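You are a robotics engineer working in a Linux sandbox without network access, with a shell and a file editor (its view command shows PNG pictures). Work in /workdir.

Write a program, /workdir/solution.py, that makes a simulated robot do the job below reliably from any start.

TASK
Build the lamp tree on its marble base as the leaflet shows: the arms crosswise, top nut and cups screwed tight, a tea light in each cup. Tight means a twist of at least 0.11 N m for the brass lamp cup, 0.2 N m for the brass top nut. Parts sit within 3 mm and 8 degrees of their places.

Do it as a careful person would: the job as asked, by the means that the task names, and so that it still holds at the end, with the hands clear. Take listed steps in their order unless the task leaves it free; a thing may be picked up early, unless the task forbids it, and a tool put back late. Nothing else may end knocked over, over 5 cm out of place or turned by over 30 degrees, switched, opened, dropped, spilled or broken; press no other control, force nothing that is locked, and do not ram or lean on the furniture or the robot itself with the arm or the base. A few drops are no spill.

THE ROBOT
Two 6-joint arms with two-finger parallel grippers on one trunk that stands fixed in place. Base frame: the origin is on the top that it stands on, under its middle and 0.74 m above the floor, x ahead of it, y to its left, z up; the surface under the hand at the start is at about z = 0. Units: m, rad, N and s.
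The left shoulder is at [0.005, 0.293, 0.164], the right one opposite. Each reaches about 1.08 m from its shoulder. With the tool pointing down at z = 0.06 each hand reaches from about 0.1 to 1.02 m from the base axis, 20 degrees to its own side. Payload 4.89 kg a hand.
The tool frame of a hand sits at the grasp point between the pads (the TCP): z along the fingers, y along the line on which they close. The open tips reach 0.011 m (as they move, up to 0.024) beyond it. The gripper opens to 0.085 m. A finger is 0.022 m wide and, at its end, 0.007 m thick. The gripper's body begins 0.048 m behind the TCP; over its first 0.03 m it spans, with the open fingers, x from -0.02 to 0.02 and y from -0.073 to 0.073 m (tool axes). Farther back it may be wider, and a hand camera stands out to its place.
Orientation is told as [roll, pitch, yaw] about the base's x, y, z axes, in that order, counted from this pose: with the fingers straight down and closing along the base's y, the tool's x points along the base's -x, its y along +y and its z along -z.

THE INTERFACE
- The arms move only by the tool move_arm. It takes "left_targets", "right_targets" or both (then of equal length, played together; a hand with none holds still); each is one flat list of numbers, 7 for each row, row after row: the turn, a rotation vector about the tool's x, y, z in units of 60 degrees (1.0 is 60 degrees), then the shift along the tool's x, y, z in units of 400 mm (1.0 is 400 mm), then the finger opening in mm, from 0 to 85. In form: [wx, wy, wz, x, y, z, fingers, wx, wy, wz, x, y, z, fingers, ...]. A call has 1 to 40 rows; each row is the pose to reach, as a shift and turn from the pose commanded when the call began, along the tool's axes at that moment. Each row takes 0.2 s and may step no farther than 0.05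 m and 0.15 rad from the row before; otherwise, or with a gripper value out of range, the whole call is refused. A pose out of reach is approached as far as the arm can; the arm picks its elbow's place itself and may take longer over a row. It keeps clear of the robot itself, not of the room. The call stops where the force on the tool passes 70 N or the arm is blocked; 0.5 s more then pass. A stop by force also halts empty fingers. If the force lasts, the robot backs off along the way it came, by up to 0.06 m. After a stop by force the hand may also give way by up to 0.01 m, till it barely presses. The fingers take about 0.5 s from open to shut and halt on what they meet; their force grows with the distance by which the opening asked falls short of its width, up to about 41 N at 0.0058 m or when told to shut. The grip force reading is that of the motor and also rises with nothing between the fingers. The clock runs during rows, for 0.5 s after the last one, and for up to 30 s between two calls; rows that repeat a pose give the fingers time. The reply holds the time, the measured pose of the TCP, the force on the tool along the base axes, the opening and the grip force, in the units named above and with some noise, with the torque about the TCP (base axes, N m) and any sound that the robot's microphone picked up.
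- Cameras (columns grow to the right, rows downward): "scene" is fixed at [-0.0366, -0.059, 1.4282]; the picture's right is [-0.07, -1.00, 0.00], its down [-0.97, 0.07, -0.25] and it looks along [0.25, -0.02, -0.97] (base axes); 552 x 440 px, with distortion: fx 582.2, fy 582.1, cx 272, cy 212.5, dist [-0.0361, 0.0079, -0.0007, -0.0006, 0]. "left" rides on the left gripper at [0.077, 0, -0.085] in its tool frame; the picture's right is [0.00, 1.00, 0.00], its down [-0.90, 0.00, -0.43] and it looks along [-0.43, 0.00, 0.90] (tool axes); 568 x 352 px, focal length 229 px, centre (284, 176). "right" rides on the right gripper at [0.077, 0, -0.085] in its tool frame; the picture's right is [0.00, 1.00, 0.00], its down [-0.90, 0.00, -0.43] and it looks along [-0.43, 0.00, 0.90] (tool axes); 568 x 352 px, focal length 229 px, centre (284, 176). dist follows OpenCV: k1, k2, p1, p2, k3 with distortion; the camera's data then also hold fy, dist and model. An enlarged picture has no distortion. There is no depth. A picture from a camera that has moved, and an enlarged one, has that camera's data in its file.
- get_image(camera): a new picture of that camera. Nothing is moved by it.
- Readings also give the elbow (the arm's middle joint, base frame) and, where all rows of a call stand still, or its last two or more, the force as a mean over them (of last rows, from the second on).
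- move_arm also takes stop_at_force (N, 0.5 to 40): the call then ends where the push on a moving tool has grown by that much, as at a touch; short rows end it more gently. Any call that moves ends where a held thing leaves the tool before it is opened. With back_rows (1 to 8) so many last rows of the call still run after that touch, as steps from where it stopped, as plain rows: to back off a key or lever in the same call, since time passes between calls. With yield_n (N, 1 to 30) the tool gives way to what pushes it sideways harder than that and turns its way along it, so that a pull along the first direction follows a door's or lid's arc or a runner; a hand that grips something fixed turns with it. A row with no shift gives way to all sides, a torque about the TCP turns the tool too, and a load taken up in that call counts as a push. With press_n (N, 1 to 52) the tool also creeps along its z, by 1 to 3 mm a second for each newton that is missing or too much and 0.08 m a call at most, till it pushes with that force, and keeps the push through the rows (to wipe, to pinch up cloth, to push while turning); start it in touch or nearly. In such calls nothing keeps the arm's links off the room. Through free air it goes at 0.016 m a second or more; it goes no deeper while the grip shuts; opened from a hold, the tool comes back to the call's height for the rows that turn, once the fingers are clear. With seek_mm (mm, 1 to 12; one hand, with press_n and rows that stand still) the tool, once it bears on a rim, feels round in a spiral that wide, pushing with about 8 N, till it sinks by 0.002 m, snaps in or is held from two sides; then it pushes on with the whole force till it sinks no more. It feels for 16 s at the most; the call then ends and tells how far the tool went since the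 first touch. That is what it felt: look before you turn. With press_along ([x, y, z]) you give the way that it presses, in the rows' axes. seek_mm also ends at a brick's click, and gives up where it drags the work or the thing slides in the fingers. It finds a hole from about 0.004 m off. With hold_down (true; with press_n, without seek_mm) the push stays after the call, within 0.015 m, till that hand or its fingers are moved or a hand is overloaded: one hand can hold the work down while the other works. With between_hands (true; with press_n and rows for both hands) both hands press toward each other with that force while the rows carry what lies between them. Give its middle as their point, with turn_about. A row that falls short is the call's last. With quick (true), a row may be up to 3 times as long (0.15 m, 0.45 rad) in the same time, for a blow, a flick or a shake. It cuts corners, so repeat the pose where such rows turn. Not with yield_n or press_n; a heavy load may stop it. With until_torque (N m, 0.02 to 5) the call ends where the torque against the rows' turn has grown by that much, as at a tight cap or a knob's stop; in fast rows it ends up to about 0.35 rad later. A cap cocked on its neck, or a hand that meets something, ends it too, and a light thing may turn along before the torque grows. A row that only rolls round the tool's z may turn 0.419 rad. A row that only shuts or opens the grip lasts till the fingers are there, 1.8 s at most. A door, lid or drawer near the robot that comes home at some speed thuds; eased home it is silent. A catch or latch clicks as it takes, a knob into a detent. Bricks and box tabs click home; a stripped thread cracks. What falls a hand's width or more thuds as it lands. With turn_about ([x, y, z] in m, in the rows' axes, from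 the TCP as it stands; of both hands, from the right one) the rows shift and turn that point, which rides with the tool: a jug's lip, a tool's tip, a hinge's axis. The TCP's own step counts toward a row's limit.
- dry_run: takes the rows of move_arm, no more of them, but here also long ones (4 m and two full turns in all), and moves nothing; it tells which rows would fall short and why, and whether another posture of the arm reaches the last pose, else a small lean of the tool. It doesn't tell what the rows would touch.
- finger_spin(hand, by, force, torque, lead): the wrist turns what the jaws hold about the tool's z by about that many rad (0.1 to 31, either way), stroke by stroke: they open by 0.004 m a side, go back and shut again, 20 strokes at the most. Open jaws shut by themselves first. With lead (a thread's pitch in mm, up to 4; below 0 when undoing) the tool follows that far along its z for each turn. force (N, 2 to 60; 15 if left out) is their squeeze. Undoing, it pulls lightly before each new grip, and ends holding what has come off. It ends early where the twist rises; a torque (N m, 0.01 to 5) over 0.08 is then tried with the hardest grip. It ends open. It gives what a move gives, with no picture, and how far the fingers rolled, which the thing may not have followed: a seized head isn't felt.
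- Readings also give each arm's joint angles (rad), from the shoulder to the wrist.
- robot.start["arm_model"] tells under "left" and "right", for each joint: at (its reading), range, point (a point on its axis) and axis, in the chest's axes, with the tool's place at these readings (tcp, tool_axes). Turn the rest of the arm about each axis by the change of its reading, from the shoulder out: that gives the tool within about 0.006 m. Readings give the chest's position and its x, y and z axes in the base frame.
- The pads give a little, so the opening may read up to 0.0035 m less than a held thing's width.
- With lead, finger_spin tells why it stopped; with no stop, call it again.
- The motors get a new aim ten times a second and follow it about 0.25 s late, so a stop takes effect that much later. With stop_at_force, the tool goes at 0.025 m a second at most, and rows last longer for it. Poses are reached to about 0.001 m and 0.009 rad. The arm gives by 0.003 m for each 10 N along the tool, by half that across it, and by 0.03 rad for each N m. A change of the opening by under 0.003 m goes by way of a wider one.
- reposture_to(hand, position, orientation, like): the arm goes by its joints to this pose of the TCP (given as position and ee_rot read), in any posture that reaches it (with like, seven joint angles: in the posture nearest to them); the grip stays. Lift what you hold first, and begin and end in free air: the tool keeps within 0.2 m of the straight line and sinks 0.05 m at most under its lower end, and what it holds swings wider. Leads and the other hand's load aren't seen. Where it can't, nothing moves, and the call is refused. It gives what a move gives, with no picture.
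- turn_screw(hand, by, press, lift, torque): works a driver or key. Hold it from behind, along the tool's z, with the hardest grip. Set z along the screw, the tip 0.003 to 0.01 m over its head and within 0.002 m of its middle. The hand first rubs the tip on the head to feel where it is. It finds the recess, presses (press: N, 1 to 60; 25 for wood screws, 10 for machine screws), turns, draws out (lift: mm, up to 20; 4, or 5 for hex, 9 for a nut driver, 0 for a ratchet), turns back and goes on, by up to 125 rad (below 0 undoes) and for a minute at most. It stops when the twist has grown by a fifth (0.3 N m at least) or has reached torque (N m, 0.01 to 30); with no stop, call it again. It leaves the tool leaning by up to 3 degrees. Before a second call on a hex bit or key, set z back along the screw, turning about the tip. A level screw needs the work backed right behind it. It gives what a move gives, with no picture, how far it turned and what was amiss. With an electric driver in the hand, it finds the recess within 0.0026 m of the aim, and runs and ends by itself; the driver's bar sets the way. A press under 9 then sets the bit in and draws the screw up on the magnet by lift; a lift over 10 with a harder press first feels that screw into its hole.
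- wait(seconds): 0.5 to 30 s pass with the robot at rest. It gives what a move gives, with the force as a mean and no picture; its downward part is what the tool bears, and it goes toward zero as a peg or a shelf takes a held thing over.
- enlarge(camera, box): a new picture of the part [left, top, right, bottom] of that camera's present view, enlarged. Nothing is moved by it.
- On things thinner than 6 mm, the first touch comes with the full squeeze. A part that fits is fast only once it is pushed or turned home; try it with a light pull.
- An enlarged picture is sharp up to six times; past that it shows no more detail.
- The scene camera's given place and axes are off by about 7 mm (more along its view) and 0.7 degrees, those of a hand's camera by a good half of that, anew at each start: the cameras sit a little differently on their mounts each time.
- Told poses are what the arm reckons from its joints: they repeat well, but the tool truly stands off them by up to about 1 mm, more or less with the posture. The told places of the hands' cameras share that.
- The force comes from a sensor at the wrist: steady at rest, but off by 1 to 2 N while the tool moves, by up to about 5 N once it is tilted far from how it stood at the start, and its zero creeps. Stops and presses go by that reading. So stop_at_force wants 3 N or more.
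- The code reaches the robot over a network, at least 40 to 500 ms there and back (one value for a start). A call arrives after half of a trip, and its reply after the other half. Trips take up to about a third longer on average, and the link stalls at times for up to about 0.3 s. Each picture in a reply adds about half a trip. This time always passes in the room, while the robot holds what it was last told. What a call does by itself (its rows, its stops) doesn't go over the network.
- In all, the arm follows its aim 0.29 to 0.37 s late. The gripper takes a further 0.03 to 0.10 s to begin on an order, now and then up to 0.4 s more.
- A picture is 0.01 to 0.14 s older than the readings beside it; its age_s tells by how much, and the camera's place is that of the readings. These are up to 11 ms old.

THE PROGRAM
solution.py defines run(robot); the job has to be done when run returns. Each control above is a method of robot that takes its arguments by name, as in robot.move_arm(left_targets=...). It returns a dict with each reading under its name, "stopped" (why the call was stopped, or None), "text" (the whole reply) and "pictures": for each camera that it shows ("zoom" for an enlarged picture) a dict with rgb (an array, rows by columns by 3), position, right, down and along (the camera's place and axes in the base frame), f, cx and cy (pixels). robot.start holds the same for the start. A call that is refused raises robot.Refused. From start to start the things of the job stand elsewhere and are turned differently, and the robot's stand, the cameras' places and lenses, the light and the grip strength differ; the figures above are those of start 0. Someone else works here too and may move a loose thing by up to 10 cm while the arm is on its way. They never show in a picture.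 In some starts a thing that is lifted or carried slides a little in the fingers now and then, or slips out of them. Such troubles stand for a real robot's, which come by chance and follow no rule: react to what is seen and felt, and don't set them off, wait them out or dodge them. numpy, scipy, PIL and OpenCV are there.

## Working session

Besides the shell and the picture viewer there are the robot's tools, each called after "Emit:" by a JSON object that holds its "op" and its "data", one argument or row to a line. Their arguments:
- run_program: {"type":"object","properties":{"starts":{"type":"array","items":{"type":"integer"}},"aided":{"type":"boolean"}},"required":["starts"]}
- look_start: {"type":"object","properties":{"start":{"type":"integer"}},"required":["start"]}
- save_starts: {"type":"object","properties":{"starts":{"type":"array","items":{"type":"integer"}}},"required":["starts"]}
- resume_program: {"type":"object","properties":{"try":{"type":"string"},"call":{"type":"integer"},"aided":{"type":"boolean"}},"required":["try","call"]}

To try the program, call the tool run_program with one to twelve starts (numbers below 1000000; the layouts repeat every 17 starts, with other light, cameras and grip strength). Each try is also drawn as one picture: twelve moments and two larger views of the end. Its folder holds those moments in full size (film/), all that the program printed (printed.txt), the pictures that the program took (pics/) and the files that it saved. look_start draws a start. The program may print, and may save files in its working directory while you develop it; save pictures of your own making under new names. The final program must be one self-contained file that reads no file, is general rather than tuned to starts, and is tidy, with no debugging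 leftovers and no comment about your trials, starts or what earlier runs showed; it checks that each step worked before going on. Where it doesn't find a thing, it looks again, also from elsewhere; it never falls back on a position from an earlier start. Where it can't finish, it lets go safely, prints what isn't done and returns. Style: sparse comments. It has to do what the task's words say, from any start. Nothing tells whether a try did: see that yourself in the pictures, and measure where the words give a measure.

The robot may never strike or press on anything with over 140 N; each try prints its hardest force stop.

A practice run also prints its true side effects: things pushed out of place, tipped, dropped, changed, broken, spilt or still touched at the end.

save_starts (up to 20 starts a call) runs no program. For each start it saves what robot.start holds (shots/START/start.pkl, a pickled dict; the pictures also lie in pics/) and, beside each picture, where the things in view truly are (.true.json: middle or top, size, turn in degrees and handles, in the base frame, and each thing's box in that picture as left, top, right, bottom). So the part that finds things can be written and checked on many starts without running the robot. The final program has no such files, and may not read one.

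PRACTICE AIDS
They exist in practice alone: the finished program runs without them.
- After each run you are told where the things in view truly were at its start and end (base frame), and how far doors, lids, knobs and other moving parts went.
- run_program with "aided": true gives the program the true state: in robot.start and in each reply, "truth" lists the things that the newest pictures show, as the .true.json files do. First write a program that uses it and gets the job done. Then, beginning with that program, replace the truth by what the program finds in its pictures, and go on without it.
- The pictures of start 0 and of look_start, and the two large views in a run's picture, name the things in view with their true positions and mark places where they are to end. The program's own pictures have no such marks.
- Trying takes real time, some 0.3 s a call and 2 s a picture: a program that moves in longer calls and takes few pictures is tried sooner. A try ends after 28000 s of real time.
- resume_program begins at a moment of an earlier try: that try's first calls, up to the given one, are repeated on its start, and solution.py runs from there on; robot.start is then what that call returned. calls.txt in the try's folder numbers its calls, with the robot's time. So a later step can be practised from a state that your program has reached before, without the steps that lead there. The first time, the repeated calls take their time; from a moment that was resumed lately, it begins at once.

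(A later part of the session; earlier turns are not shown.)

```bash
cd /workdir; cat src/f_find.py src/g_rig.py src/h_table.py
```

```text
# ---------------------------------------------------------------- finding things

FELT, WHITE, BRASS, WOOD, RED, GREEN, OTHER, DARK = range(8)
TONES = [(FELT, (0, 0)), (FELT, (-0.1, -0.1)), (WHITE, (0.3, 0.16)), (WOOD, (0.53, -0.22)), (WOOD, (0.75, -0.3)),
         (BRASS, (0.6, -0.9)), (BRASS, (0.3, -0.8)), (RED, (1.5, 0.25)), (GREEN, (-0.6, -0.5)), (OTHER, (-0.2, 0.5))]
COLOUR = {"base": WHITE, "red bead": RED, "green bead": GREEN, "long arm": WOOD, "short arm": WOOD,
          "top nut": BRASS, "cup": BRASS, "tea light": WHITE}


def grown(mask, pixels):
    size = 2 * int(round(pixels)) + 1
    return cv2.dilate(mask.astype(np.uint8), cv2.getStructuringElement(cv2.MORPH_ELLIPSE, (size, size))) > 0


def painted(picture, part):
    """Where the picture should show the part's own colour; sides that mirror the felt or lie in shade don't."""
    if COLOUR[part.kind] not in (WHITE, WOOD):
        return picture.silhouette([part]) > 0
    rings = part.at(SHAPES[part.kind][0].rings)
    return picture.blot([rings[1 if part.frame[2, 2] < -0.5 else 2]]) > 0


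def likeness(picture, part, hidden):
    """How well the part's outline agrees with the picture's colours (0 to 1); None where too little of it shows."""
    core, whole = painted(picture, part), picture.silhouette([part])
    scale, colours = picture.scale(part.place), picture.colours
    near = grown(whole, max(1, 0.001 * scale))
    ring = grown(near, max(2, 0.004 * scale)) & ~near & ~hidden & (colours != DARK)
    shown = core & ~hidden & (colours != DARK)
    if not ring.any() or shown.sum() < max(0.3 * core.sum(), 20):
        return None
    own = colours == COLOUR[part.kind]
    filled = np.mean(own[shown]) + 0.7 * np.mean(~own[shown] & (colours[shown] != FELT))
    return filled * np.mean(~own[ring]) * min(1, 1.6 * np.mean(colours[ring] == FELT))


def in_full_view(picture, part, hidden):
    pixels = picture.project(part.at(SHAPES[part.kind][0].rings))
    if not ((pixels > 2) & (pixels < picture.size - 3)).all():
        return False
    return not (grown(painted(picture, part), 2) & hidden).any()


def guesses(picture, kind, hidden):
    """Rough poses at which the picture's colours suggest a part of this kind."""
    mask = (picture.colours == COLOUR[kind]) & ~hidden
    if kind == "base":
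        mask = mask | grown(mask, 6) & np.isin(picture.colours, (BRASS, WOOD))
    mask = ndimage.binary_fill_holes(cv2.morphologyEx(mask.astype(np.uint8), cv2.MORPH_CLOSE, np.ones((3, 3))))
    mask = cv2.morphologyEx(mask.astype(np.uint8), cv2.MORPH_OPEN, np.ones((5, 5)))
    solid = SHAPES[kind][0]
    level = solid.rings[..., 2].max() * (1 if COLOUR[kind] in (WHITE, WOOD) else 0.55)
    if solid.half is not None:
        for outline in cv2.findContours(mask, cv2.RETR_EXTERNAL, cv2.CHAIN_APPROX_SIMPLE)[0]:
            middle, sides, angle = cv2.minAreaRect(picture.on_level(outline[:, 0].astype(float), level)[:, :2].astype(np.float32))
            if (abs(np.sort(sides) - 2 * np.sort(solid.half)) < 0.026).all():
                yield Part(kind, [*middle, 0], about_z(np.radians(angle + 90 * (sides[1] > sides[0]))))
        return
    depth = cv2.distanceTransform(mask, cv2.DIST_L2, 5)
    peaks = np.argwhere((depth > 2.5) & (depth == ndimage.maximum_filter(depth, 9)))
    taken = []
    for row, column in sorted(peaks, key=lambda peak: -depth[tuple(peak)]):
        place = picture.on_level(np.array([column, row], float), level)
        size = depth[row, column] / picture.scale(place) / (WIDTH[kind] / 2)
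        if 0.6 < size < 1.4 and all(np.linalg.norm(place - other) > 0.6 * WIDTH[kind] for other in taken):
            taken.append(place)
            yield Part(kind, [*place[:2], 0])


# ---------------------------------------------------------------- moving, feeling and looking

HANDS = ("left", "right")
OTHER_HAND = {"left": "right", "right": "left"}
WIDE_OPEN = 0.085
STILL = (np.zeros(3), np.zeros(3))


class Rig:
    """The robot's controls in terms of poses, with the newest readings."""

    def __init__(self, robot):
        self.robot, self.reading = robot, robot.start
        self.arms = {hand: Arm(hand, robot.start) for hand in HANDS}
        self.cameras = {hand: Camera(robot.start["pictures"][hand], self.tool(hand)) for hand in HANDS}
        self.asked = {hand: WIDE_OPEN for hand in HANDS}
        self.settled = True

    def tool(self, hand):
        frame = Rotation.from_euler("xyz", self.reading[hand + "_ee_rot"]).as_matrix() @ DOWNWARD
        return np.array(self.reading[hand + "_position"]), frame

    def pose(self, hand):
        place, frame = self.tool(hand)
        return np.r_[place, yaw_and_tilt(frame)]

    def width(self, hand):
        return self.reading[hand + "_grip_width"]

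    def joints(self, hand):
        return np.delete(self.reading[hand + "_joint angles"], 2)

    def balls(self, hand):
        return self.arms[hand].balls(*self.tool(hand), self.width(hand), self.joints(hand))

    def send(self, hand, steps, **options):
        """Plays rows of (turn, shift) in the tool's axes; tells why they stopped, or None."""
        rows = [[*np.divide(spin, np.pi / 3), *np.divide(shift, 0.4), 1000 * self.asked[hand]] for spin, shift in steps]
        self.reading = self.robot.move_arm(**{hand + "_targets": np.ravel(rows).tolist()}, **options)
        self.settled = False
        return self.reading["stopped"]

    def go(self, hand, goal, swing):
        """Moves straight to a pose, swinging the yaw about that far."""
        for _ in range(8):
            now = self.pose(hand)
            swing += wrap(goal[3] - now[3] - swing)
            poses = between(now, np.r_[goal[:3], now[3] + swing, goal[4]], 0.04, 0.13)
            place, frame = self.tool(hand)
            if self.send(hand, [(turn_vector(frame.T @ tool_frame(*pose[3:])), frame.T @ (pose[:3] - place)) for pose in poses[:22]]):
                raise Trouble(f"the {hand} arm was stopped on its way")
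            swing -= poses[:22][-1, 3] - now[3]
            now = self.pose(hand)
            if len(poses) <= 22 and np.linalg.norm(now[:3] - goal[:3]) < 0.004 and np.abs(wrap(now - goal)[3:]).max() < 0.03:
                return
        raise Trouble(f"the {hand} arm did not get to its place")

    def shift(self, hand, offset, spin=(0, 0, 0), step=0.02, **options):
        """Shifts and turns the tool, both given in the base frame."""
        frame = self.tool(hand)[1]
        count = int(np.clip(np.ceil(max(np.linalg.norm(offset) / step, np.linalg.norm(spin) / 0.12)), 1, 40))
        return self.send(hand, [(s * frame.T @ spin, s * frame.T @ offset) for s in np.arange(1, count + 1) / count], **options)

    def align(self, hand, place, frame):
        """A short, exact move."""
        for _ in range(3):
            self.settle()
            now, facing = self.tool(hand)
            spin = turn_vector(frame @ facing.T)
            if np.linalg.norm(place - now) < 0.0002 and np.linalg.norm(spin) < 0.004:
                return
            if self.shift(hand, place - now, spin):
                raise Trouble(f"the {hand} arm was stopped on its way")

    def roll(self, hand, angle, lead=0.0, step=0.4, **options):
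        """Rolls the tool about its own axis and advances by lead for each turn."""
        angles = np.linspace(0, angle, int(np.clip(np.ceil(abs(angle) / step), 1, 40)) + 1)[1:]
        return self.send(hand, [(a * UP, lead * a / (2 * np.pi) * UP) for a in angles], **options)

    def grip(self, hand, opening):
        if opening != self.asked[hand]:
            self.asked[hand] = opening
            self.send(hand, [STILL])

    def settle(self):
        if not self.settled:
            self.reading, self.settled = self.robot.wait(seconds=0.5), True

    def force(self, hand):
        self.settle()
        return np.array(self.reading[hand + "_ft_force"])

    def view(self, hand, pose):
        tool = pose[:3], tool_frame(*pose[3:])
        balls = [self.arms[hand].balls(*tool, self.width(hand)), self.balls(OTHER_HAND[hand]), MAST]
        return View(self.cameras[hand], tool, np.vstack(balls))

    def picture(self, hand, points=None):
        """A picture; with points, enlarged to hold them."""
        self.settle()
        if points is None:
            data = self.robot.get_image(camera=hand)["pictures"][hand]
        else:
            view = self.view(hand, self.pose(hand))
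            pixels = view.project(np.reshape(points, (-1, 3)))
            half = view.size / 2 * np.clip(((np.ptp(pixels, axis=0) + 6) / view.size).max(), 1 / 6, 1)
            middle = np.clip((pixels.min(0) + pixels.max(0)) / 2, half, view.size - half)
            box = np.round(np.r_[middle - half, middle + half]).astype(int).tolist()
            data = self.robot.enlarge(camera=hand, box=box)["pictures"]["zoom"]
        return Picture(data, self.cameras[hand], self.tool(hand)[0], np.vstack([*map(self.balls, HANDS), MAST]))


# ---------------------------------------------------------------- the table and what else stands on it

class Table:
    """A map of where the cameras have seen bare felt, and the obstacles that follow from it."""

    CELL = 0.005
    XS, YS = np.arange(0.0, 1.0, CELL), np.arange(-1.1, 1.1, CELL)
    POINTS = np.dstack(np.broadcast_arrays(XS[:, None], YS, 0.0))

    def __init__(self, arms):
        self.felt, self.covered = (np.zeros(self.POINTS.shape[:2], bool) for _ in range(2))
        feet = [(arm.shoulder * arm.flip)[:2] for arm in arms]
        self.explained = np.any([np.linalg.norm(self.POINTS[..., :2] - foot, axis=2) < 0.1 for foot in feet + [(0, 0)]], 0)
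        self.least = min(y for _, y in feet) - 0.115, max(y for _, y in feet) + 0.115, 0.55
        self.bounds, self.prisms = self.least, []

    def add(self, picture, hidden):
        pixels = np.round(picture.project(self.POINTS)).astype(int)
        shown = ((pixels >= 0) & (pixels < picture.size)).all(2) & ((self.POINTS - picture.eye) @ picture.axes[:, 2] > 0.05)
        shown &= np.linalg.norm((self.POINTS - picture.eye)[..., :2], axis=2) < 2 * picture.eye[2]
        columns, rows = np.clip(pixels, 0, picture.size - 1).transpose(2, 0, 1)
        shown &= ~hidden[rows, columns]
        felt = ndimage.binary_opening(picture.colours == FELT, iterations=2)[rows, columns]
        self.felt |= shown & felt
        self.covered |= shown & ~felt

    def update(self, parts):
        for part in parts:
            self.explained |= gap_to_prisms(self.POINTS + part.place[2] * UP, np.array(part.prisms()[:1])) < 0.015
        rows = self.felt[(self.XS > 0.2) & (self.XS < 0.5) & self.felt.any(1)]
        if not len(rows):
            return
        right, left = self.YS[rows.argmax(1)], self.YS[::-1][rows[:, ::-1].argmax(1)]
        far = np.where(self.felt.any(0), self.XS[::-1][self.felt[::-1].argmax(0)], 0)
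        right, left, back = np.percentile(right, 35), np.percentile(left, 65), np.percentile(far[far > 0], 92)
        self.bounds = min(right, self.least[0]), max(left, self.least[1]), max(back, self.least[2])
        within = (self.YS > right + 0.015) & (self.YS < left - 0.015)
        far = np.maximum(ndimage.median_filter(far, 5), 0.35)
        self.prisms = self._leaning(far, within & (far < self.bounds[2] - 0.04)) + self._lying(within & (self.XS[:, None] < far - 0.01))

    def _leaning(self, far, blocked):
        """Whatever ends the felt before the back wall is taken to slope up from there."""
        prisms, back = [], self.bounds[2]
        for (run,) in ndimage.find_objects(ndimage.label(blocked)[0]):
            first = run.start
            for last in range(run.start, run.stop):
                if last + 1 == run.stop or np.ptp(far[first:last + 2]) > 0.011:
                    front, low, high = far[first:last + 1].min(), self.YS[first], self.YS[last]
                    prisms.append(prism(((front + back) / 2, (low + high) / 2), ((back - front) / 2, (high - low + self.CELL) / 2),
                                        high=0.28, slope=1.45))
                    first = last + 1
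        return prisms

    def _lying(self, area):
        mask = cv2.morphologyEx((area & self.covered & ~self.felt & ~self.explained).astype(np.uint8), cv2.MORPH_OPEN, np.ones((3, 3)))
        prisms = []
        for outline in cv2.findContours(mask, cv2.RETR_EXTERNAL, cv2.CHAIN_APPROX_SIMPLE)[0]:
            middle, sides, angle = cv2.minAreaRect(self.POINTS[outline[:, 0, 1], outline[:, 0, 0], :2].astype(np.float32))
            prisms.append(prism(middle, np.divide(sides, 2), np.radians(angle), radius=self.CELL, high=0.035))
        return prisms

    def bare(self, places, radius):
        """Whether the felt was seen free this far round each place."""
        room = ndimage.distance_transform_edt(np.pad(self.felt, 1))[1:-1, 1:-1] * self.CELL
        cells = np.round((places[:, :2] - self.POINTS[0, 0, :2]) / self.CELL).astype(int)
        return room[tuple(np.clip(cells, 0, np.array(room.shape) - 1).T)] > radius
```

View /workdir/start0/pics/000_scene.png

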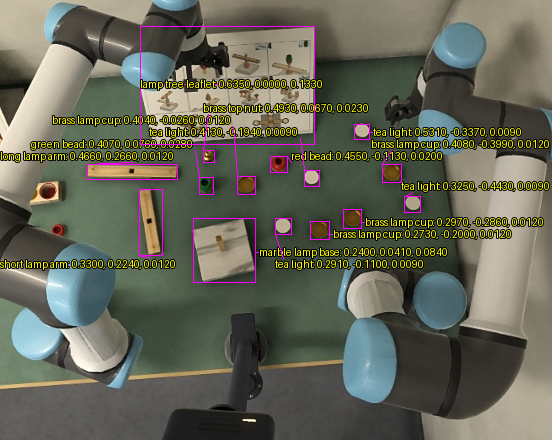

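```bash
cd /workdir; cat dev/e7.py dev/feas.py dev/vis.py dev/sheet.py dev/load.py dev/xh.py montage.py; cat dev/e3.py; python3 -c "
import json
d=json.load(open('shots/0/pics/000_scene.true.json')) if __import__('os').path.exists('shots/0/pics/000_scene.true.json') else None
print(json.dumps(d)[:3000])
"; ls shots/0 shots/0/*
```

```text
def run(robot):
    import pickle
    rig=Rig(robot); LOG=[]; TR={}
    names={'marble lamp base':'base','long lamp arm':'long arm','short lamp arm':'short arm','brass top nut':'top nut','brass lamp cup':'cup'}
    def note(r):
        for t in r.get('truth',[]): TR[(t['name'],tuple(t['centre'][:2]))]=t
    note(robot.start)
    dy=-0.3 if robot.start['right_position'][1]<-0.6 else 0
    def parts():
        return [Part(names.get(t['name'],t['name']),[*t['centre'][:2],0],about_z(np.radians(t['yaw']))) for t in TR.values() if names.get(t['name'],t['name']) in HEIGHT]
    def fixed():
        return [prism((t['centre'][0],t['centre'][1]),(0.097,0.21),high=0.27,slope=1.4) for t in TR.values() if 'leaflet' in t['name']]+[prism((0.35,0.6+dy),(0.12,0.17),high=0.04),prism((0.635,0.7+dy),(0.12,0.25),high=0.27,slope=1.4)]
    def space(h):
        o='left' if h=='right' else 'right'
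        return Space(rig.arms[h],hand_balls(0.085),fixed()+[q for p in parts() for q in p.prisms()],np.vstack([MAST,rig.balls(o)]),(-0.55+dy,0.9,0.75))
    def travel(h,goal):
        cs=space(h).route(rig.pose(h),goal)
        if cs is None: return False
        prev=rig.pose(h)
        for c in cs:
            now=rig.pose(h); g=c.copy(); g[3]=now[3]+wrap(prev[3]-now[3])+c[3]-prev[3]; prev=c
            if rig.go(h,g): print('STOP',rig.reading['stopped'])
        return True
    def snap(h,tag,at=None,size=None,full=True):
        r=robot.get_image(camera=h); note(r); pc=r['pictures'][h]
        rd={k:v for k,v in rig.reading.items() if k.startswith(h)}
        LOG.append(dict(hand=h,tag=tag,pic=pc,reading=rd,zoom=False))
        if at is not None:
            q=np.array(at)-pc['position']; z=q@pc['along']; u=pc['cx']+pc['f']*(q@pc['right'])/z; v=pc['cy']+pc['f']*(q@pc['down'])/z
            hh=max(30,pc['f']*size/z); hw=hh*568/352
            u=np.clip(u,hw,568-hw); v=np.clip(v,hh,352-hh)
            r=robot.enlarge(camera=h,box=[int(round(x)) for x in (u-hw,v-hh,u+hw,v+hh)])
            LOG.append(dict(hand=h,tag=tag,pic=r['pictures']['zoom'],reading=rd,zoom=True))
    for h in ('left','right'):
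        LOG.append(dict(hand=h,tag='start',pic=robot.start['pictures'][h],reading={k:v for k,v in robot.start.items() if k.startswith(h)},zoom=False))
    home={'left':[0.33,0.25,0.42,0,-0.3],'right':[0.33,-0.25,0.42,0,-0.3]}
    for h in ('left','right','left'):
        if np.linalg.norm(rig.pose(h)[:3]-home[h][:3])>0.01 and travel(h,home[h]): snap(h,'survey')
    base=[p for p in parts() if p.kind=='base'][0]
    for h in ('left','right'):
        o='left' if h=='right' else 'right'; s=1 if o=='left' else -1
        travel(o,[0.36,s*0.29,0.55,0,0])
        for dx,dy_,z,y,t in [(0,0,.27,0,0),(0,0,.27,-2,0),(0,0,.27,2,0),(0,.09,.27,0,0),(0,-.09,.27,0,0),(.08,0,.27,0,0),(-.04,0,.21,0,0),(0,0,.36,0,0),(0,0,.24,0,-.6),(0,0,.24,1.5,-.6)]:
            if travel(h,[base.place[0]+dx,base.place[1]+dy_,z,y,t]): rig.wait(0.5); snap(h,'calib',base.at([0,0,0.06]),0.11)
        done=set()
        for p in parts():
            if p.kind=='base' or (p.place[1]>0.0)!=(h=='left') or p.kind in done: continue
            top=HEIGHT[p.kind]; got=0
            for z,t,ah in ((0.025,0,0),(0.03,-0.7,0),(0.07,0,0.02)):
                Y=np.arange(-3,3.1,0.25); poses=np.array([[p.place[0]+ah*np.cos(y),p.place[1]+ah*np.sin(y),top+z+0.012,y,t] for y in Y]); ok=space(h).slack(poses)>0.004
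                if ok.sum()<2: continue
                i,j=np.unravel_index(np.argmax(abs(wrap(Y[:,None]-Y))*ok[:,None]*ok),(len(Y),len(Y)))
                for g in poses[[i,j]]:
                    if travel(h,g): rig.wait(0.5); snap(h,p.kind,p.at([0,0,top/2]),0.036 if 'arm' not in p.kind else 0.08); LOG[-1]['at']=LOG[-2]['at']=p.place; got+=1
            if got>3: done.add(p.kind)
        travel(h,home[h])
    pickle.dump(dict(log=LOG,truth=list(TR.values())),open('log.pkl','wb'))
    print('clock',rig.reading['clock'],len(LOG))
exec(open('/workdir/dev/vis.py').read())
def layout(s):
    T=[]
    for c in ('left','right','scene'):
        for t in json.load(open(f'shots/{s}/pics/000_{c}.true.json'))['things']:
            if not any(u['centre']==t['centre'] for u in T): T.append(t)
    return T
G={'red bead':(-0.95,(0.014*np.sin(-.95),-0.014*np.cos(.95)-0.02)),'green bead':(-0.69,(0.01*np.sin(-.69),-0.01*np.cos(.69)-0.0275)),'long arm':(0,(0.045,-0.0262)),'short arm':(0,(0,-0.0262)),'top nut':(0,(0,-0.027)),'cup':(0,(0,-0.03)),'tea light':(0,(0,-0.033))}
Y=np.arange(-np.pi,np.pi,np.pi/18)
def pose(place,yaw,tilt,off): return np.r_[place-about_z(yaw)@[off[0],0,off[1]],yaw,tilt]
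if __name__=='__main__':
 for s in range(17):
    T=layout(s); P=tparts(T); st=start(s); dy=-0.3 if s==12 else 0
    arms={h:Arm(h,st) for h in ('left','right')}
    fixed=[prism((t['centre'][0],t['centre'][1]),(0.097,0.21),high=0.27,slope=1.4) for t in T if 'leaflet' in t['name']]+[prism((0.35,0.6+dy),(0.12,0.155),high=0.03),prism((0.635,0.7+dy),(0.12,0.25),high=0.27,slope=1.4)]
    base=[p for p in P if p.kind=='base'][0]; by=heading(base.frame); tree=[base]; loose=[p for p in P if p is not base]
    def space(h,op,ign=None):
        o='left' if h=='right' else 'right'; a=arms[o]; c,r=a.link_balls(a.solve(np.array([[0.3,0.42*a.flip[1]*-1,0.55]]),tool_frame(np.zeros(1),np.zeros(1))))
        return Space(arms[h],hand_balls(op),fixed+[q for p in tree+loose if p is not ign for q in p.prisms()],np.vstack([MAST,np.c_[c[0],r]]),(-0.55+dy,0.9,0.75))
    def run_(ok):
        o=np.r_[ok,ok]; best=c=0
        for v in o: c=c+1 if v else 0; best=max(best,c)
        return min(best,36)*10
    out=[]
    for kind,z in (('red bead',.032),('long arm',.072),('green bead',.087),('short arm',.142),('top nut',.157)):
        c=[p for p in loose if p.kind==kind]
        t,off=G[kind]; pk=[]; pl=[]
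        for h in arms:
            if c: pk.append(np.min([space(h,WIDTH[kind]+0.016,c[0]).slack([pose(c[0].place+UP*d,y,t,off) for y in (heading(c[0].frame)+np.array([0,np.pi]) if 'arm' in kind else Y)]) for d in (0,0.04)],0).max())
            sl=np.min([space(h,WIDTH[kind]+0.008).slack([pose(base.at([0,0,d]),y,t,off) for y in (by+np.arange(4)*np.pi/2 if 'arm' in kind else Y)]) for d in (z+0.004,0.19)],0)
            pl.append(f"{run_(sl>0.001)}" if 'arm' not in kind else ''.join('1' if v>0.001 else '0' for v in sl))
        out.append(f"{kind[:3]} {np.clip(np.array(pk)*1000,-9,9).astype(int)}{'/'.join(pl)}")
        if c: loose.remove(c[0])
        if 'arm' not in kind: tree.append(Part(kind,base.at([0,0,z])))
    print(s,end='')
    out=[]
    for k in (0,1):
        tr=tree[:]; tree+= [Part('long arm',base.at([0,0,.072]),about_z(by+k*np.pi/2)),Part('short arm',base.at([0,0,.142]),about_z(by+(1-k)*np.pi/2))]
        for a,r in ((tree[-2],.1),(tree[-1],.068)):
            for sg in (-1,1): out.append('/'.join(str(run_(np.min([space(h,0.054).slack([pose(a.at([sg*r,0,0.015+d]),y,*G['cup']) for y in Y]) for d in (0,0.05)],0)>0.002)) for h in arms))
        tree=tr; out.append('|')
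    print('    ',' '.join(out)); out=[]
    loose=[p for p in P if p is not base]; tree=[base]
    for p in loose:
        def best(t,off,h): return int(np.clip(1000*np.min([space(h,WIDTH[p.kind]+0.016,p).slack([pose(p.place+UP*d,y,t,off) for y in (heading(p.frame)+np.array([0,np.pi]) if 'arm' in p.kind else Y)]) for d in (0,0.04)],0).max(),-9,9))
        if max(best(*G[p.kind],h) for h in arms)>3: continue
        zc={'cup':.017,'tea light':.012,'top nut':.011,'red bead':.02,'green bead':.0275}.get(p.kind,.011)
        r=[]
        for t in (-.9,-.6,-.3,.3,.6):
            d=min(0.012,(zc-0.003-0.007*abs(np.sin(t)))/np.cos(t)); c=tool_frame(0,t)@[-0.004*np.sign(t)*-1,0,fingertip(WIDTH[p.kind])-d]
            r.append('/'.join(str(best(t,(c[0],c[2]-zc),h)) for h in arms))
        print('       ',p.kind,p.place[:2],r)
exec(open('/workdir/dev/load.py').read()); exec(open('/workdir/dev/sheet.py').read())
import time,copy
NAMES={'marble lamp base':'base','long lamp arm':'long arm','short lamp arm':'short arm','brass top nut':'top nut','brass lamp cup':'cup'}
def tparts(T): return [Part(NAMES.get(t['name'],t['name']),[*t['centre'][:2],0],about_z(np.radians(t['yaw']))) for t in T if NAMES.get(t['name'],t['name']) in SHAPES]
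def pics(L,bycam=False):
    cams={}; out=[]
    for e in L['log']:
        h=e['hand']; tool=rpose(e['reading'],h)
        if h not in cams: cams[h]=Camera(e['pic'],tool); cams[h].nom=(cams[h].place.copy(),cams[h].axes.copy())
        p=Picture(e['pic'],cams[h],tool[0],e['reading'][h+'_grip_width']); p.at=e.get('at'); p.tag,p.hand,p.zoom,p.raw=e['tag'],h,e['zoom'],e['pic']['rgb']; out.append(p)
    return cams,out
def overlay(p,parts,covers=(),k=2,crop=None):
    im=cv2.resize(np.ascontiguousarray(getattr(p,'raw',p.rgb.astype(np.uint8))),None,fx=k,fy=k,interpolation=cv2.INTER_CUBIC)
    E=Edges(p,parts,covers)
    if len(E.points):
        uv=(E.layout()[1]+0.5)*k-0.5
        for u in uv: cv2.circle(im,tuple(np.round(u*16).astype(int)),12,(0,255,255),-1,cv2.LINE_AA,4)
        if crop:
            lo=np.maximum(uv.min(0)-crop,0).astype(int); hi=(uv.max(0)+crop).astype(int); im=im[lo[1]:hi[1],lo[0]:hi[0]]
    return im
import pickle,sys,cv2,numpy as np
def sheet(ims,cols,scale,out,labels=None):
    ims=[cv2.resize(i,None,fx=scale,fy=scale,interpolation=cv2.INTER_AREA if scale<1 else cv2.INTER_LINEAR) for i in ims]
    h=max(i.shape[0] for i in ims); w=max(i.shape[1] for i in ims); rows=-(-len(ims)//cols)
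    M=np.zeros((rows*h,cols*w,3),np.uint8)
    for k,i in enumerate(ims):
        M[k//cols*h:k//cols*h+i.shape[0],k%cols*w:k%cols*w+i.shape[1]]=i
        if labels: cv2.putText(M,labels[k],(k%cols*w+3,k//cols*h+12),0,0.4,(255,255,0),1)
    cv2.imwrite(out,M[...,::-1])
def log(s,run='010'): return pickle.load(open(f'/workdir/runs/{run}_start{s}/log.pkl','rb'))
import glob,os,pickle,json
_src=''.join(open(f).read() for f in sorted(glob.glob('/workdir/src/[a-y]_*.py')))
open('/tmp/_all.py','w').write(_src)
exec(compile(_src,'/tmp/_all.py','exec'),globals())
np.set_printoptions(precision=4,suppress=True,linewidth=160)
def start(s): return pickle.load(open(f'/workdir/shots/{s}/start.pkl','rb'))
def rpose(r,h): return np.array(r[h+'_position']), Rotation.from_euler('xyz',r[h+'_ee_rot']).as_matrix()@DOWNWARD
def proj(pc,X):
    q=np.asarray(X,float)-pc['position']; z=q@pc['along']; x=(q@pc['right'])/z; y=(q@pc['down'])/z
    if 'dist' in pc:
        k=pc['dist']; r2=x*x+y*y; s=1+k[0]*r2+k[1]*r2*r2; x,y=x*s,y*s
    return np.stack([pc['f']*x+pc['cx'],pc['f']*y+pc['cy']],-1),z

import pickle
class Fake:
    def __init__(s,robot):
        s._r=robot; s.start=dict(robot.start); s.Refused=robot.Refused
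        rg=[[-2.96706, 2.96706], [-1.65806, 1.95477], [0.0, 0.0], [0.03491, 2.86234], [-1.15192, 4.76475], [-2.96706, 2.96706], [-3.05433, 3.05433]]
        s.start.setdefault('arm_model',{h:dict(point=[[0.06,y,0]],range=rg) for h,y in (('left',0.42),('right',-0.42))})
        if 'left_position' not in s.start: s.start.update(robot.wait(seconds=0.5))
    def __getattr__(s,k): return getattr(s._r,k)
def brief(rig,h,tag):
    r=rig.reading
    print(f"{tag:8s} t{r['clock']}",r[h+'_position'],r[h+'_ee_rot'],'F',r[h+'_ft_force'],'T',r[h+'_ft_torque'],'w',r[h+'_grip_width'],r[h+'_grasp_force'],'q6',r[h+'_joint angles'][6])
    for l in r['text'].split('\n'):
        if not l.startswith(('left','right','chest','clock','stops so')): print('    >>',l[:110])
import sys
from PIL import Image, ImageDraw
def montage(files,out,cols=2,scale=1):
    ims=[Image.open(f).convert('RGB') for f in files]
    if scale!=1: ims=[i.resize((int(i.width*scale),int(i.height*scale)),Image.LANCZOS) for i in ims]
    w=max(i.width for i in ims); h=max(i.height for i in ims)
    rows=(len(ims)+cols-1)//cols
    W=Image.new('RGB',(w*cols,h*rows))
    for k,(i,f) in enumerate(zip(ims,files)):
        W.paste(i,((k%cols)*w,(k//cols)*h)); ImageDraw.Draw(W).text(((k%cols)*w+2,(k//cols)*h+2),'/'.join(f.split('/')[-3:]).replace('/pics',''),fill=(255,255,0))
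    W.save(out)
if __name__=='__main__':
    montage(sys.argv[4:],sys.argv[1],int(sys.argv[2]),float(sys.argv[3]))

def run(robot):
    import pickle
    rig=Rig(robot)
    def B(h,tag):
        r=rig.reading
        print(f"{tag:14s} t{r['clock']}",r[h+'_position'],r[h+'_ee_rot'],'F',r[h+'_ft_force'],'T',r[h+'_ft_torque'],'w',r[h+'_grip_width'],r[h+'_grasp_force'],'q6',r[h+'_joint angles'][6])
        for l in r['text'].split('\n'):
            if not l.startswith(('left','right','chest','clock','stops so')): print('    >>',l)
    names={'marble lamp base':'base','long lamp arm':'long arm','short lamp arm':'short arm','brass top nut':'top nut','brass lamp cup':'cup'}
    parts=[Part(names.get(t['name'],t['name']),[*t['centre'][:2],0],about_z(np.radians(t['yaw']))) for t in robot.start['truth'] if 'leaflet' not in t['name']]
    get=lambda k:[p for p in parts if p.kind==k and not p.fitted][0]
    fixed=[prism((0.635,0),(0.097,0.21),high=0.27,slope=1.4),prism((0.35,0.6),(0.12,0.17),high=0.04)]
    def space(h,opening,load=None,ignore=()):
        tb=hand_balls(opening)
        if load is not None: tb=np.vstack([tb,load])
        o='left' if h=='right' else 'right'
        return Space(rig.arms[h],tb,fixed+[q for p in parts if p not in ignore for q in p.prisms()],np.vstack([MAST,rig.balls(o)]),(-0.55,0.9,0.75))
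    def travel(h,goal,sp):
        cs=sp.route(rig.pose(h),goal); assert cs is not None,(goal,sp.slack(goal))
        for a,b in zip(cs,cs[1:]+[None]) :
            now=rig.pose(h); prev=cs[-1]
        prev=None
        for c in cs:
            now=rig.pose(h); c=c.copy()
            if prev is not None: c[3]+=round((now[3]-prev)/(2*np.pi))*2*np.pi
            prev=c[3]-(round((now[3]-prev)/(2*np.pi))*2*np.pi if prev is not None else 0)
            s=rig.go(h,c)
            if s: B(h,'STOP')
        g=np.array(goal,float); g[3]=rig.pose(h)[3]+wrap(g[3]-rig.pose(h)[3]); rig.go(h,g)
    def truth(h,k):
        r=robot.get_image(camera=h)
        print('    truth',[(t['name'],t['centre'],t['yaw'],t['tilt']) for t in r['truth'] if k in t['name']])
    base=get('base'); byaw=heading(base.frame)
    def transfer(h,part,tilt,off,seat,yaws_pick,yaws_place,top,spin=False):
        # off: part foot in the un-tilted hand frame (ahead, up) from the TCP
        def pose(place,yaw): return np.r_[place-about_z(yaw)@[off[0],0,off[1]],yaw,tilt]
        op=min(0.085,WIDTH[part.kind]+0.02)
        sp=space(h,op,ignore=[part])
        sc=[min(0.02,sp.slack([pose(part.place+UP*z,y) for z in (0,0.03,0.06)]).min()) for y in yaws_pick]
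        y=yaws_pick[int(np.argmax(np.array(sc)-0.001*np.abs(wrap(np.array(yaws_pick)))))]; print(part.kind,'pick',y,max(sc))
        rig.grip(h,op); travel(h,pose(part.place+UP*0.06,y),space(h,op)); 
        rig.shift(h,-UP*0.06); B(h,'down'); robot.get_image(camera=h)
        rig.grip(h,0); B(h,'shut')
        p,R=rig.tool(h); b=part.balls(); load=np.c_[(part.at(b[:,:3])-p)@R,b[:,3]]
        rig.shift(h,UP*0.06); B(h,'lifted')
        sp=space(h,op,ignore=[part])
        sc=[min(0.02,sp.slack([pose(np.r_[seat[:2],z],y+d) for z in (seat[2],(seat[2]+top)/2,top+0.025) for d in (np.linspace(-1.7,1.7,9) if spin else [0])]).min()) for y in yaws_place]
        y=yaws_place[int(np.argmax(np.array(sc)-0.001*np.abs(wrap(np.array(yaws_place)))))]; print('   place',y,max(sc))
        travel(h,pose(np.r_[seat[:2],top+0.025],y),space(h,WIDTH[part.kind],load,[part])); B(h,'over'); truth(h,part.kind.split()[0])
        rig.shift(h,-UP*(top+0.025-seat[2]+0.004),step=0.005,stop_at_force=5); B(h,'touch'); print('   foot z',rig.pose(h)[2]+off[1]); truth(h,part.kind.split()[0])
        part.place=np.array(seat); part.frame=about_z(y); part.fitted=True
    def release(h,part,up):
        rig.grip(h,WIDTH[part.kind]+0.012); B(h,'open'); rig.shift(h,UP*up); B(h,'up'); truth(h,part.kind.split()[0])
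    Y=np.arange(-3.0,3.1,0.25)
    travel('right',[0.36,-0.29,0.55,0,0],space('right',0.085)); B('right','parked')
    h='left'
    t=-0.95; p=get('red bead'); transfer(h,p,t,(0.014*np.sin(t),-0.014*np.cos(t)-0.02),base.at([0,0,0.03]),Y,Y,0.168); release(h,p,0.16)
    p=get('long arm'); transfer(h,p,0,(0.045,-0.0262),base.at([0,0,0.07]),heading(p.frame)+np.array([0,np.pi]),byaw+np.arange(4)*np.pi/2,0.168); release(h,p,0.12); lg=p
    t=-0.69; p=get('green bead'); transfer(h,p,t,(0.01*np.sin(t),-0.01*np.cos(t)-0.0275),base.at([0,0,0.084]),Y,Y,0.168); release(h,p,0.1)
    p=get('short arm'); transfer(h,p,0,(0,-0.0262),base.at([0,0,0.139]),heading(p.frame)+np.array([0,np.pi]),heading(lg.frame)+np.array([1,3])*np.pi/2,0.168); release(h,p,0.05); sh=p
    p=get('top nut'); transfer(h,p,0,(0,-0.027),base.at([0,0,0.153]),Y,Y,0.168,True)
    rig.send(h,[(np.zeros(3),np.zeros(3))]*5,press_n=8,seek_mm=3); B(h,'seek'); truth(h,'nut')
    for k in range(3):
        rig.reading=robot.finger_spin(hand=h,by=20,force=20,torque=0.3,lead=1.25); B(h,'spin'); truth(h,'nut')
        if 'twist' in rig.reading['text']: break
    release(h,p,0.06)
    travel('left',[0.36,0.29,0.55,0,0],space('left',0.085)); h='right'
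    p=[q for q in parts if q.kind=='cup' and q.place[1]>-0.05][0]; transfer(h,p,0,(0,-0.03),lg.at([0.1,0,0.014]),Y,Y,0.093+0.02,True)
    rig.send(h,[(np.zeros(3),np.zeros(3))]*5,press_n=8,seek_mm=3); B(h,'seek'); truth(h,'cup')
    for k in range(3):
        rig.reading=robot.finger_spin(hand=h,by=20,force=20,torque=0.17,lead=1.0); B(h,'spin'); truth(h,'cup')
        if 'twist' in rig.reading['text']: break
    release(h,p,0.1); cup=p
    p=[q for q in parts if q.kind=='tea light' and q.place[1]>-0.12][0]; transfer(h,p,0,(0,-0.033),cup.at([0,0,0.013]),Y,Y,0.107); release(h,p,0.1)
{"time_s": 0.0, "things": [{"name": "marble lamp base", "centre": [0.24, 0.041, 0.084], "size": [0.13, 0.13, 0.168], "yaw": 9.0, "tilt": 0, "foot_top_z": [0.0, 0.168], "box": [193, 218, 255, 282]}, {"name": "red bead", "centre": [0.455, -0.113, 0.02], "size": [0.042, 0.042, 0.04], "yaw": -78.0, "tilt": 0, "foot_top_z": [0.0, 0.04], "box": [270, 156, 287, 172]}, {"name": "long lamp arm", "centre": [0.466, 0.266, 0.012], "size": [0.232, 0.03, 0.023], "yaw": -96.0, "tilt": 0, "foot_top_z": [0.0, 0.023], "box": [87, 164, 177, 179]}, {"name": "tea light", "centre": [0.325, -0.443, 0.009], "size": [0.038, 0.038, 0.018], "yaw": -79.0, "tilt": 0, "foot_top_z": [0.0, 0.018], "box": [404, 196, 420, 212]}, {"name": "tea light", "centre": [0.291, -0.11, 0.009], "size": [0.038, 0.038, 0.018], "yaw": -174.0, "tilt": 0, "foot_top_z": [0.0, 0.018], "box": [275, 218, 291, 234]}, {"name": "green bead", "centre": [0.407, 0.076, 0.028], "size": [0.036, 0.036, 0.055], "yaw": 136.0, "tilt": 0, "foot_top_z": [0.0, 0.055], "box": [199, 177, 213, 194]}, {"name": "short lamp arm", "centre": [0.33, 0.224, 0.012], "size": [0.168, 0.03, 0.023], "yaw": 8.0, "tilt": 0, "foot_top_z": [0.0, 0.023], "box": [139, 189, 162, 255]},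 {"name": "tea light", "centre": [0.531, -0.337, 0.009], "size": [0.038, 0.038, 0.018], "yaw": 42.0, "tilt": 0, "foot_top_z": [0.0, 0.018], "box": [354, 124, 369, 139]}, {"name": "tea light", "centre": [0.413, -0.194, 0.009], "size": [0.038, 0.038, 0.018], "yaw": 24.0, "tilt": 0, "foot_top_z": [0.0, 0.018], "box": [304, 170, 319, 186]}, {"name": "brass lamp cup", "centre": [0.408, -0.399, 0.012], "size": [0.046, 0.046, 0.023], "yaw": 79.0, "tilt": 0, "foot_top_z": [0.0, 0.023], "box": [382, 164, 401, 182]}, {"name": "brass lamp cup", "centre": [0.273, -0.2, 0.012], "size": [0.046, 0.046, 0.023], "yaw": 55.0, "tilt": 0, "foot_top_z": [0.0, 0.023], "box": [310, 221, 329, 239]}, {"name": "brass lamp cup", "centre": [0.297, -0.286, 0.012], "size": [0.046, 0.046, 0.023], "yaw": 93.0, "tilt": 0, "foot_top_z": [0.0, 0.023], "box": [343, 209, 361, 228]}, {"name": "brass lamp cup", "centre": [0.404, -0.026, 0.012], "size": [0.046, 0.046, 0.023], "yaw": 145.0, "tilt": 0, "foot_top_z": [0.0, 0.023], "box": [237, 176, 255, 194]}, {"name": "brass top nut", "centre": [0.493, 0.067, 0.023], "size": [0.027, 0.027, 0.046], "yaw": -28.0, "tilt": 0, "foot_top_z": [0.0, 0.046], "box": [203, 150, 214, 162]}, {"name": "lamp tree leaflet", "centre": [0.635, 0.0, 0.133], "size": [0.42, 0.193, 0.265], "yaw": -90.0, "tilt": 0, "foot_top_z": [0.0, 0.265], "box": [140, 26, 314, 144]}]}
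shots/0/start.pkl

shots/0:
pics
start.pkl

shots/0/pics:
000_left.json
000_left.png
000_left.true.json
000_right.json
000_right.png
000_right.true.json
000_scene.json
000_scene.png
000_scene.true.json
```

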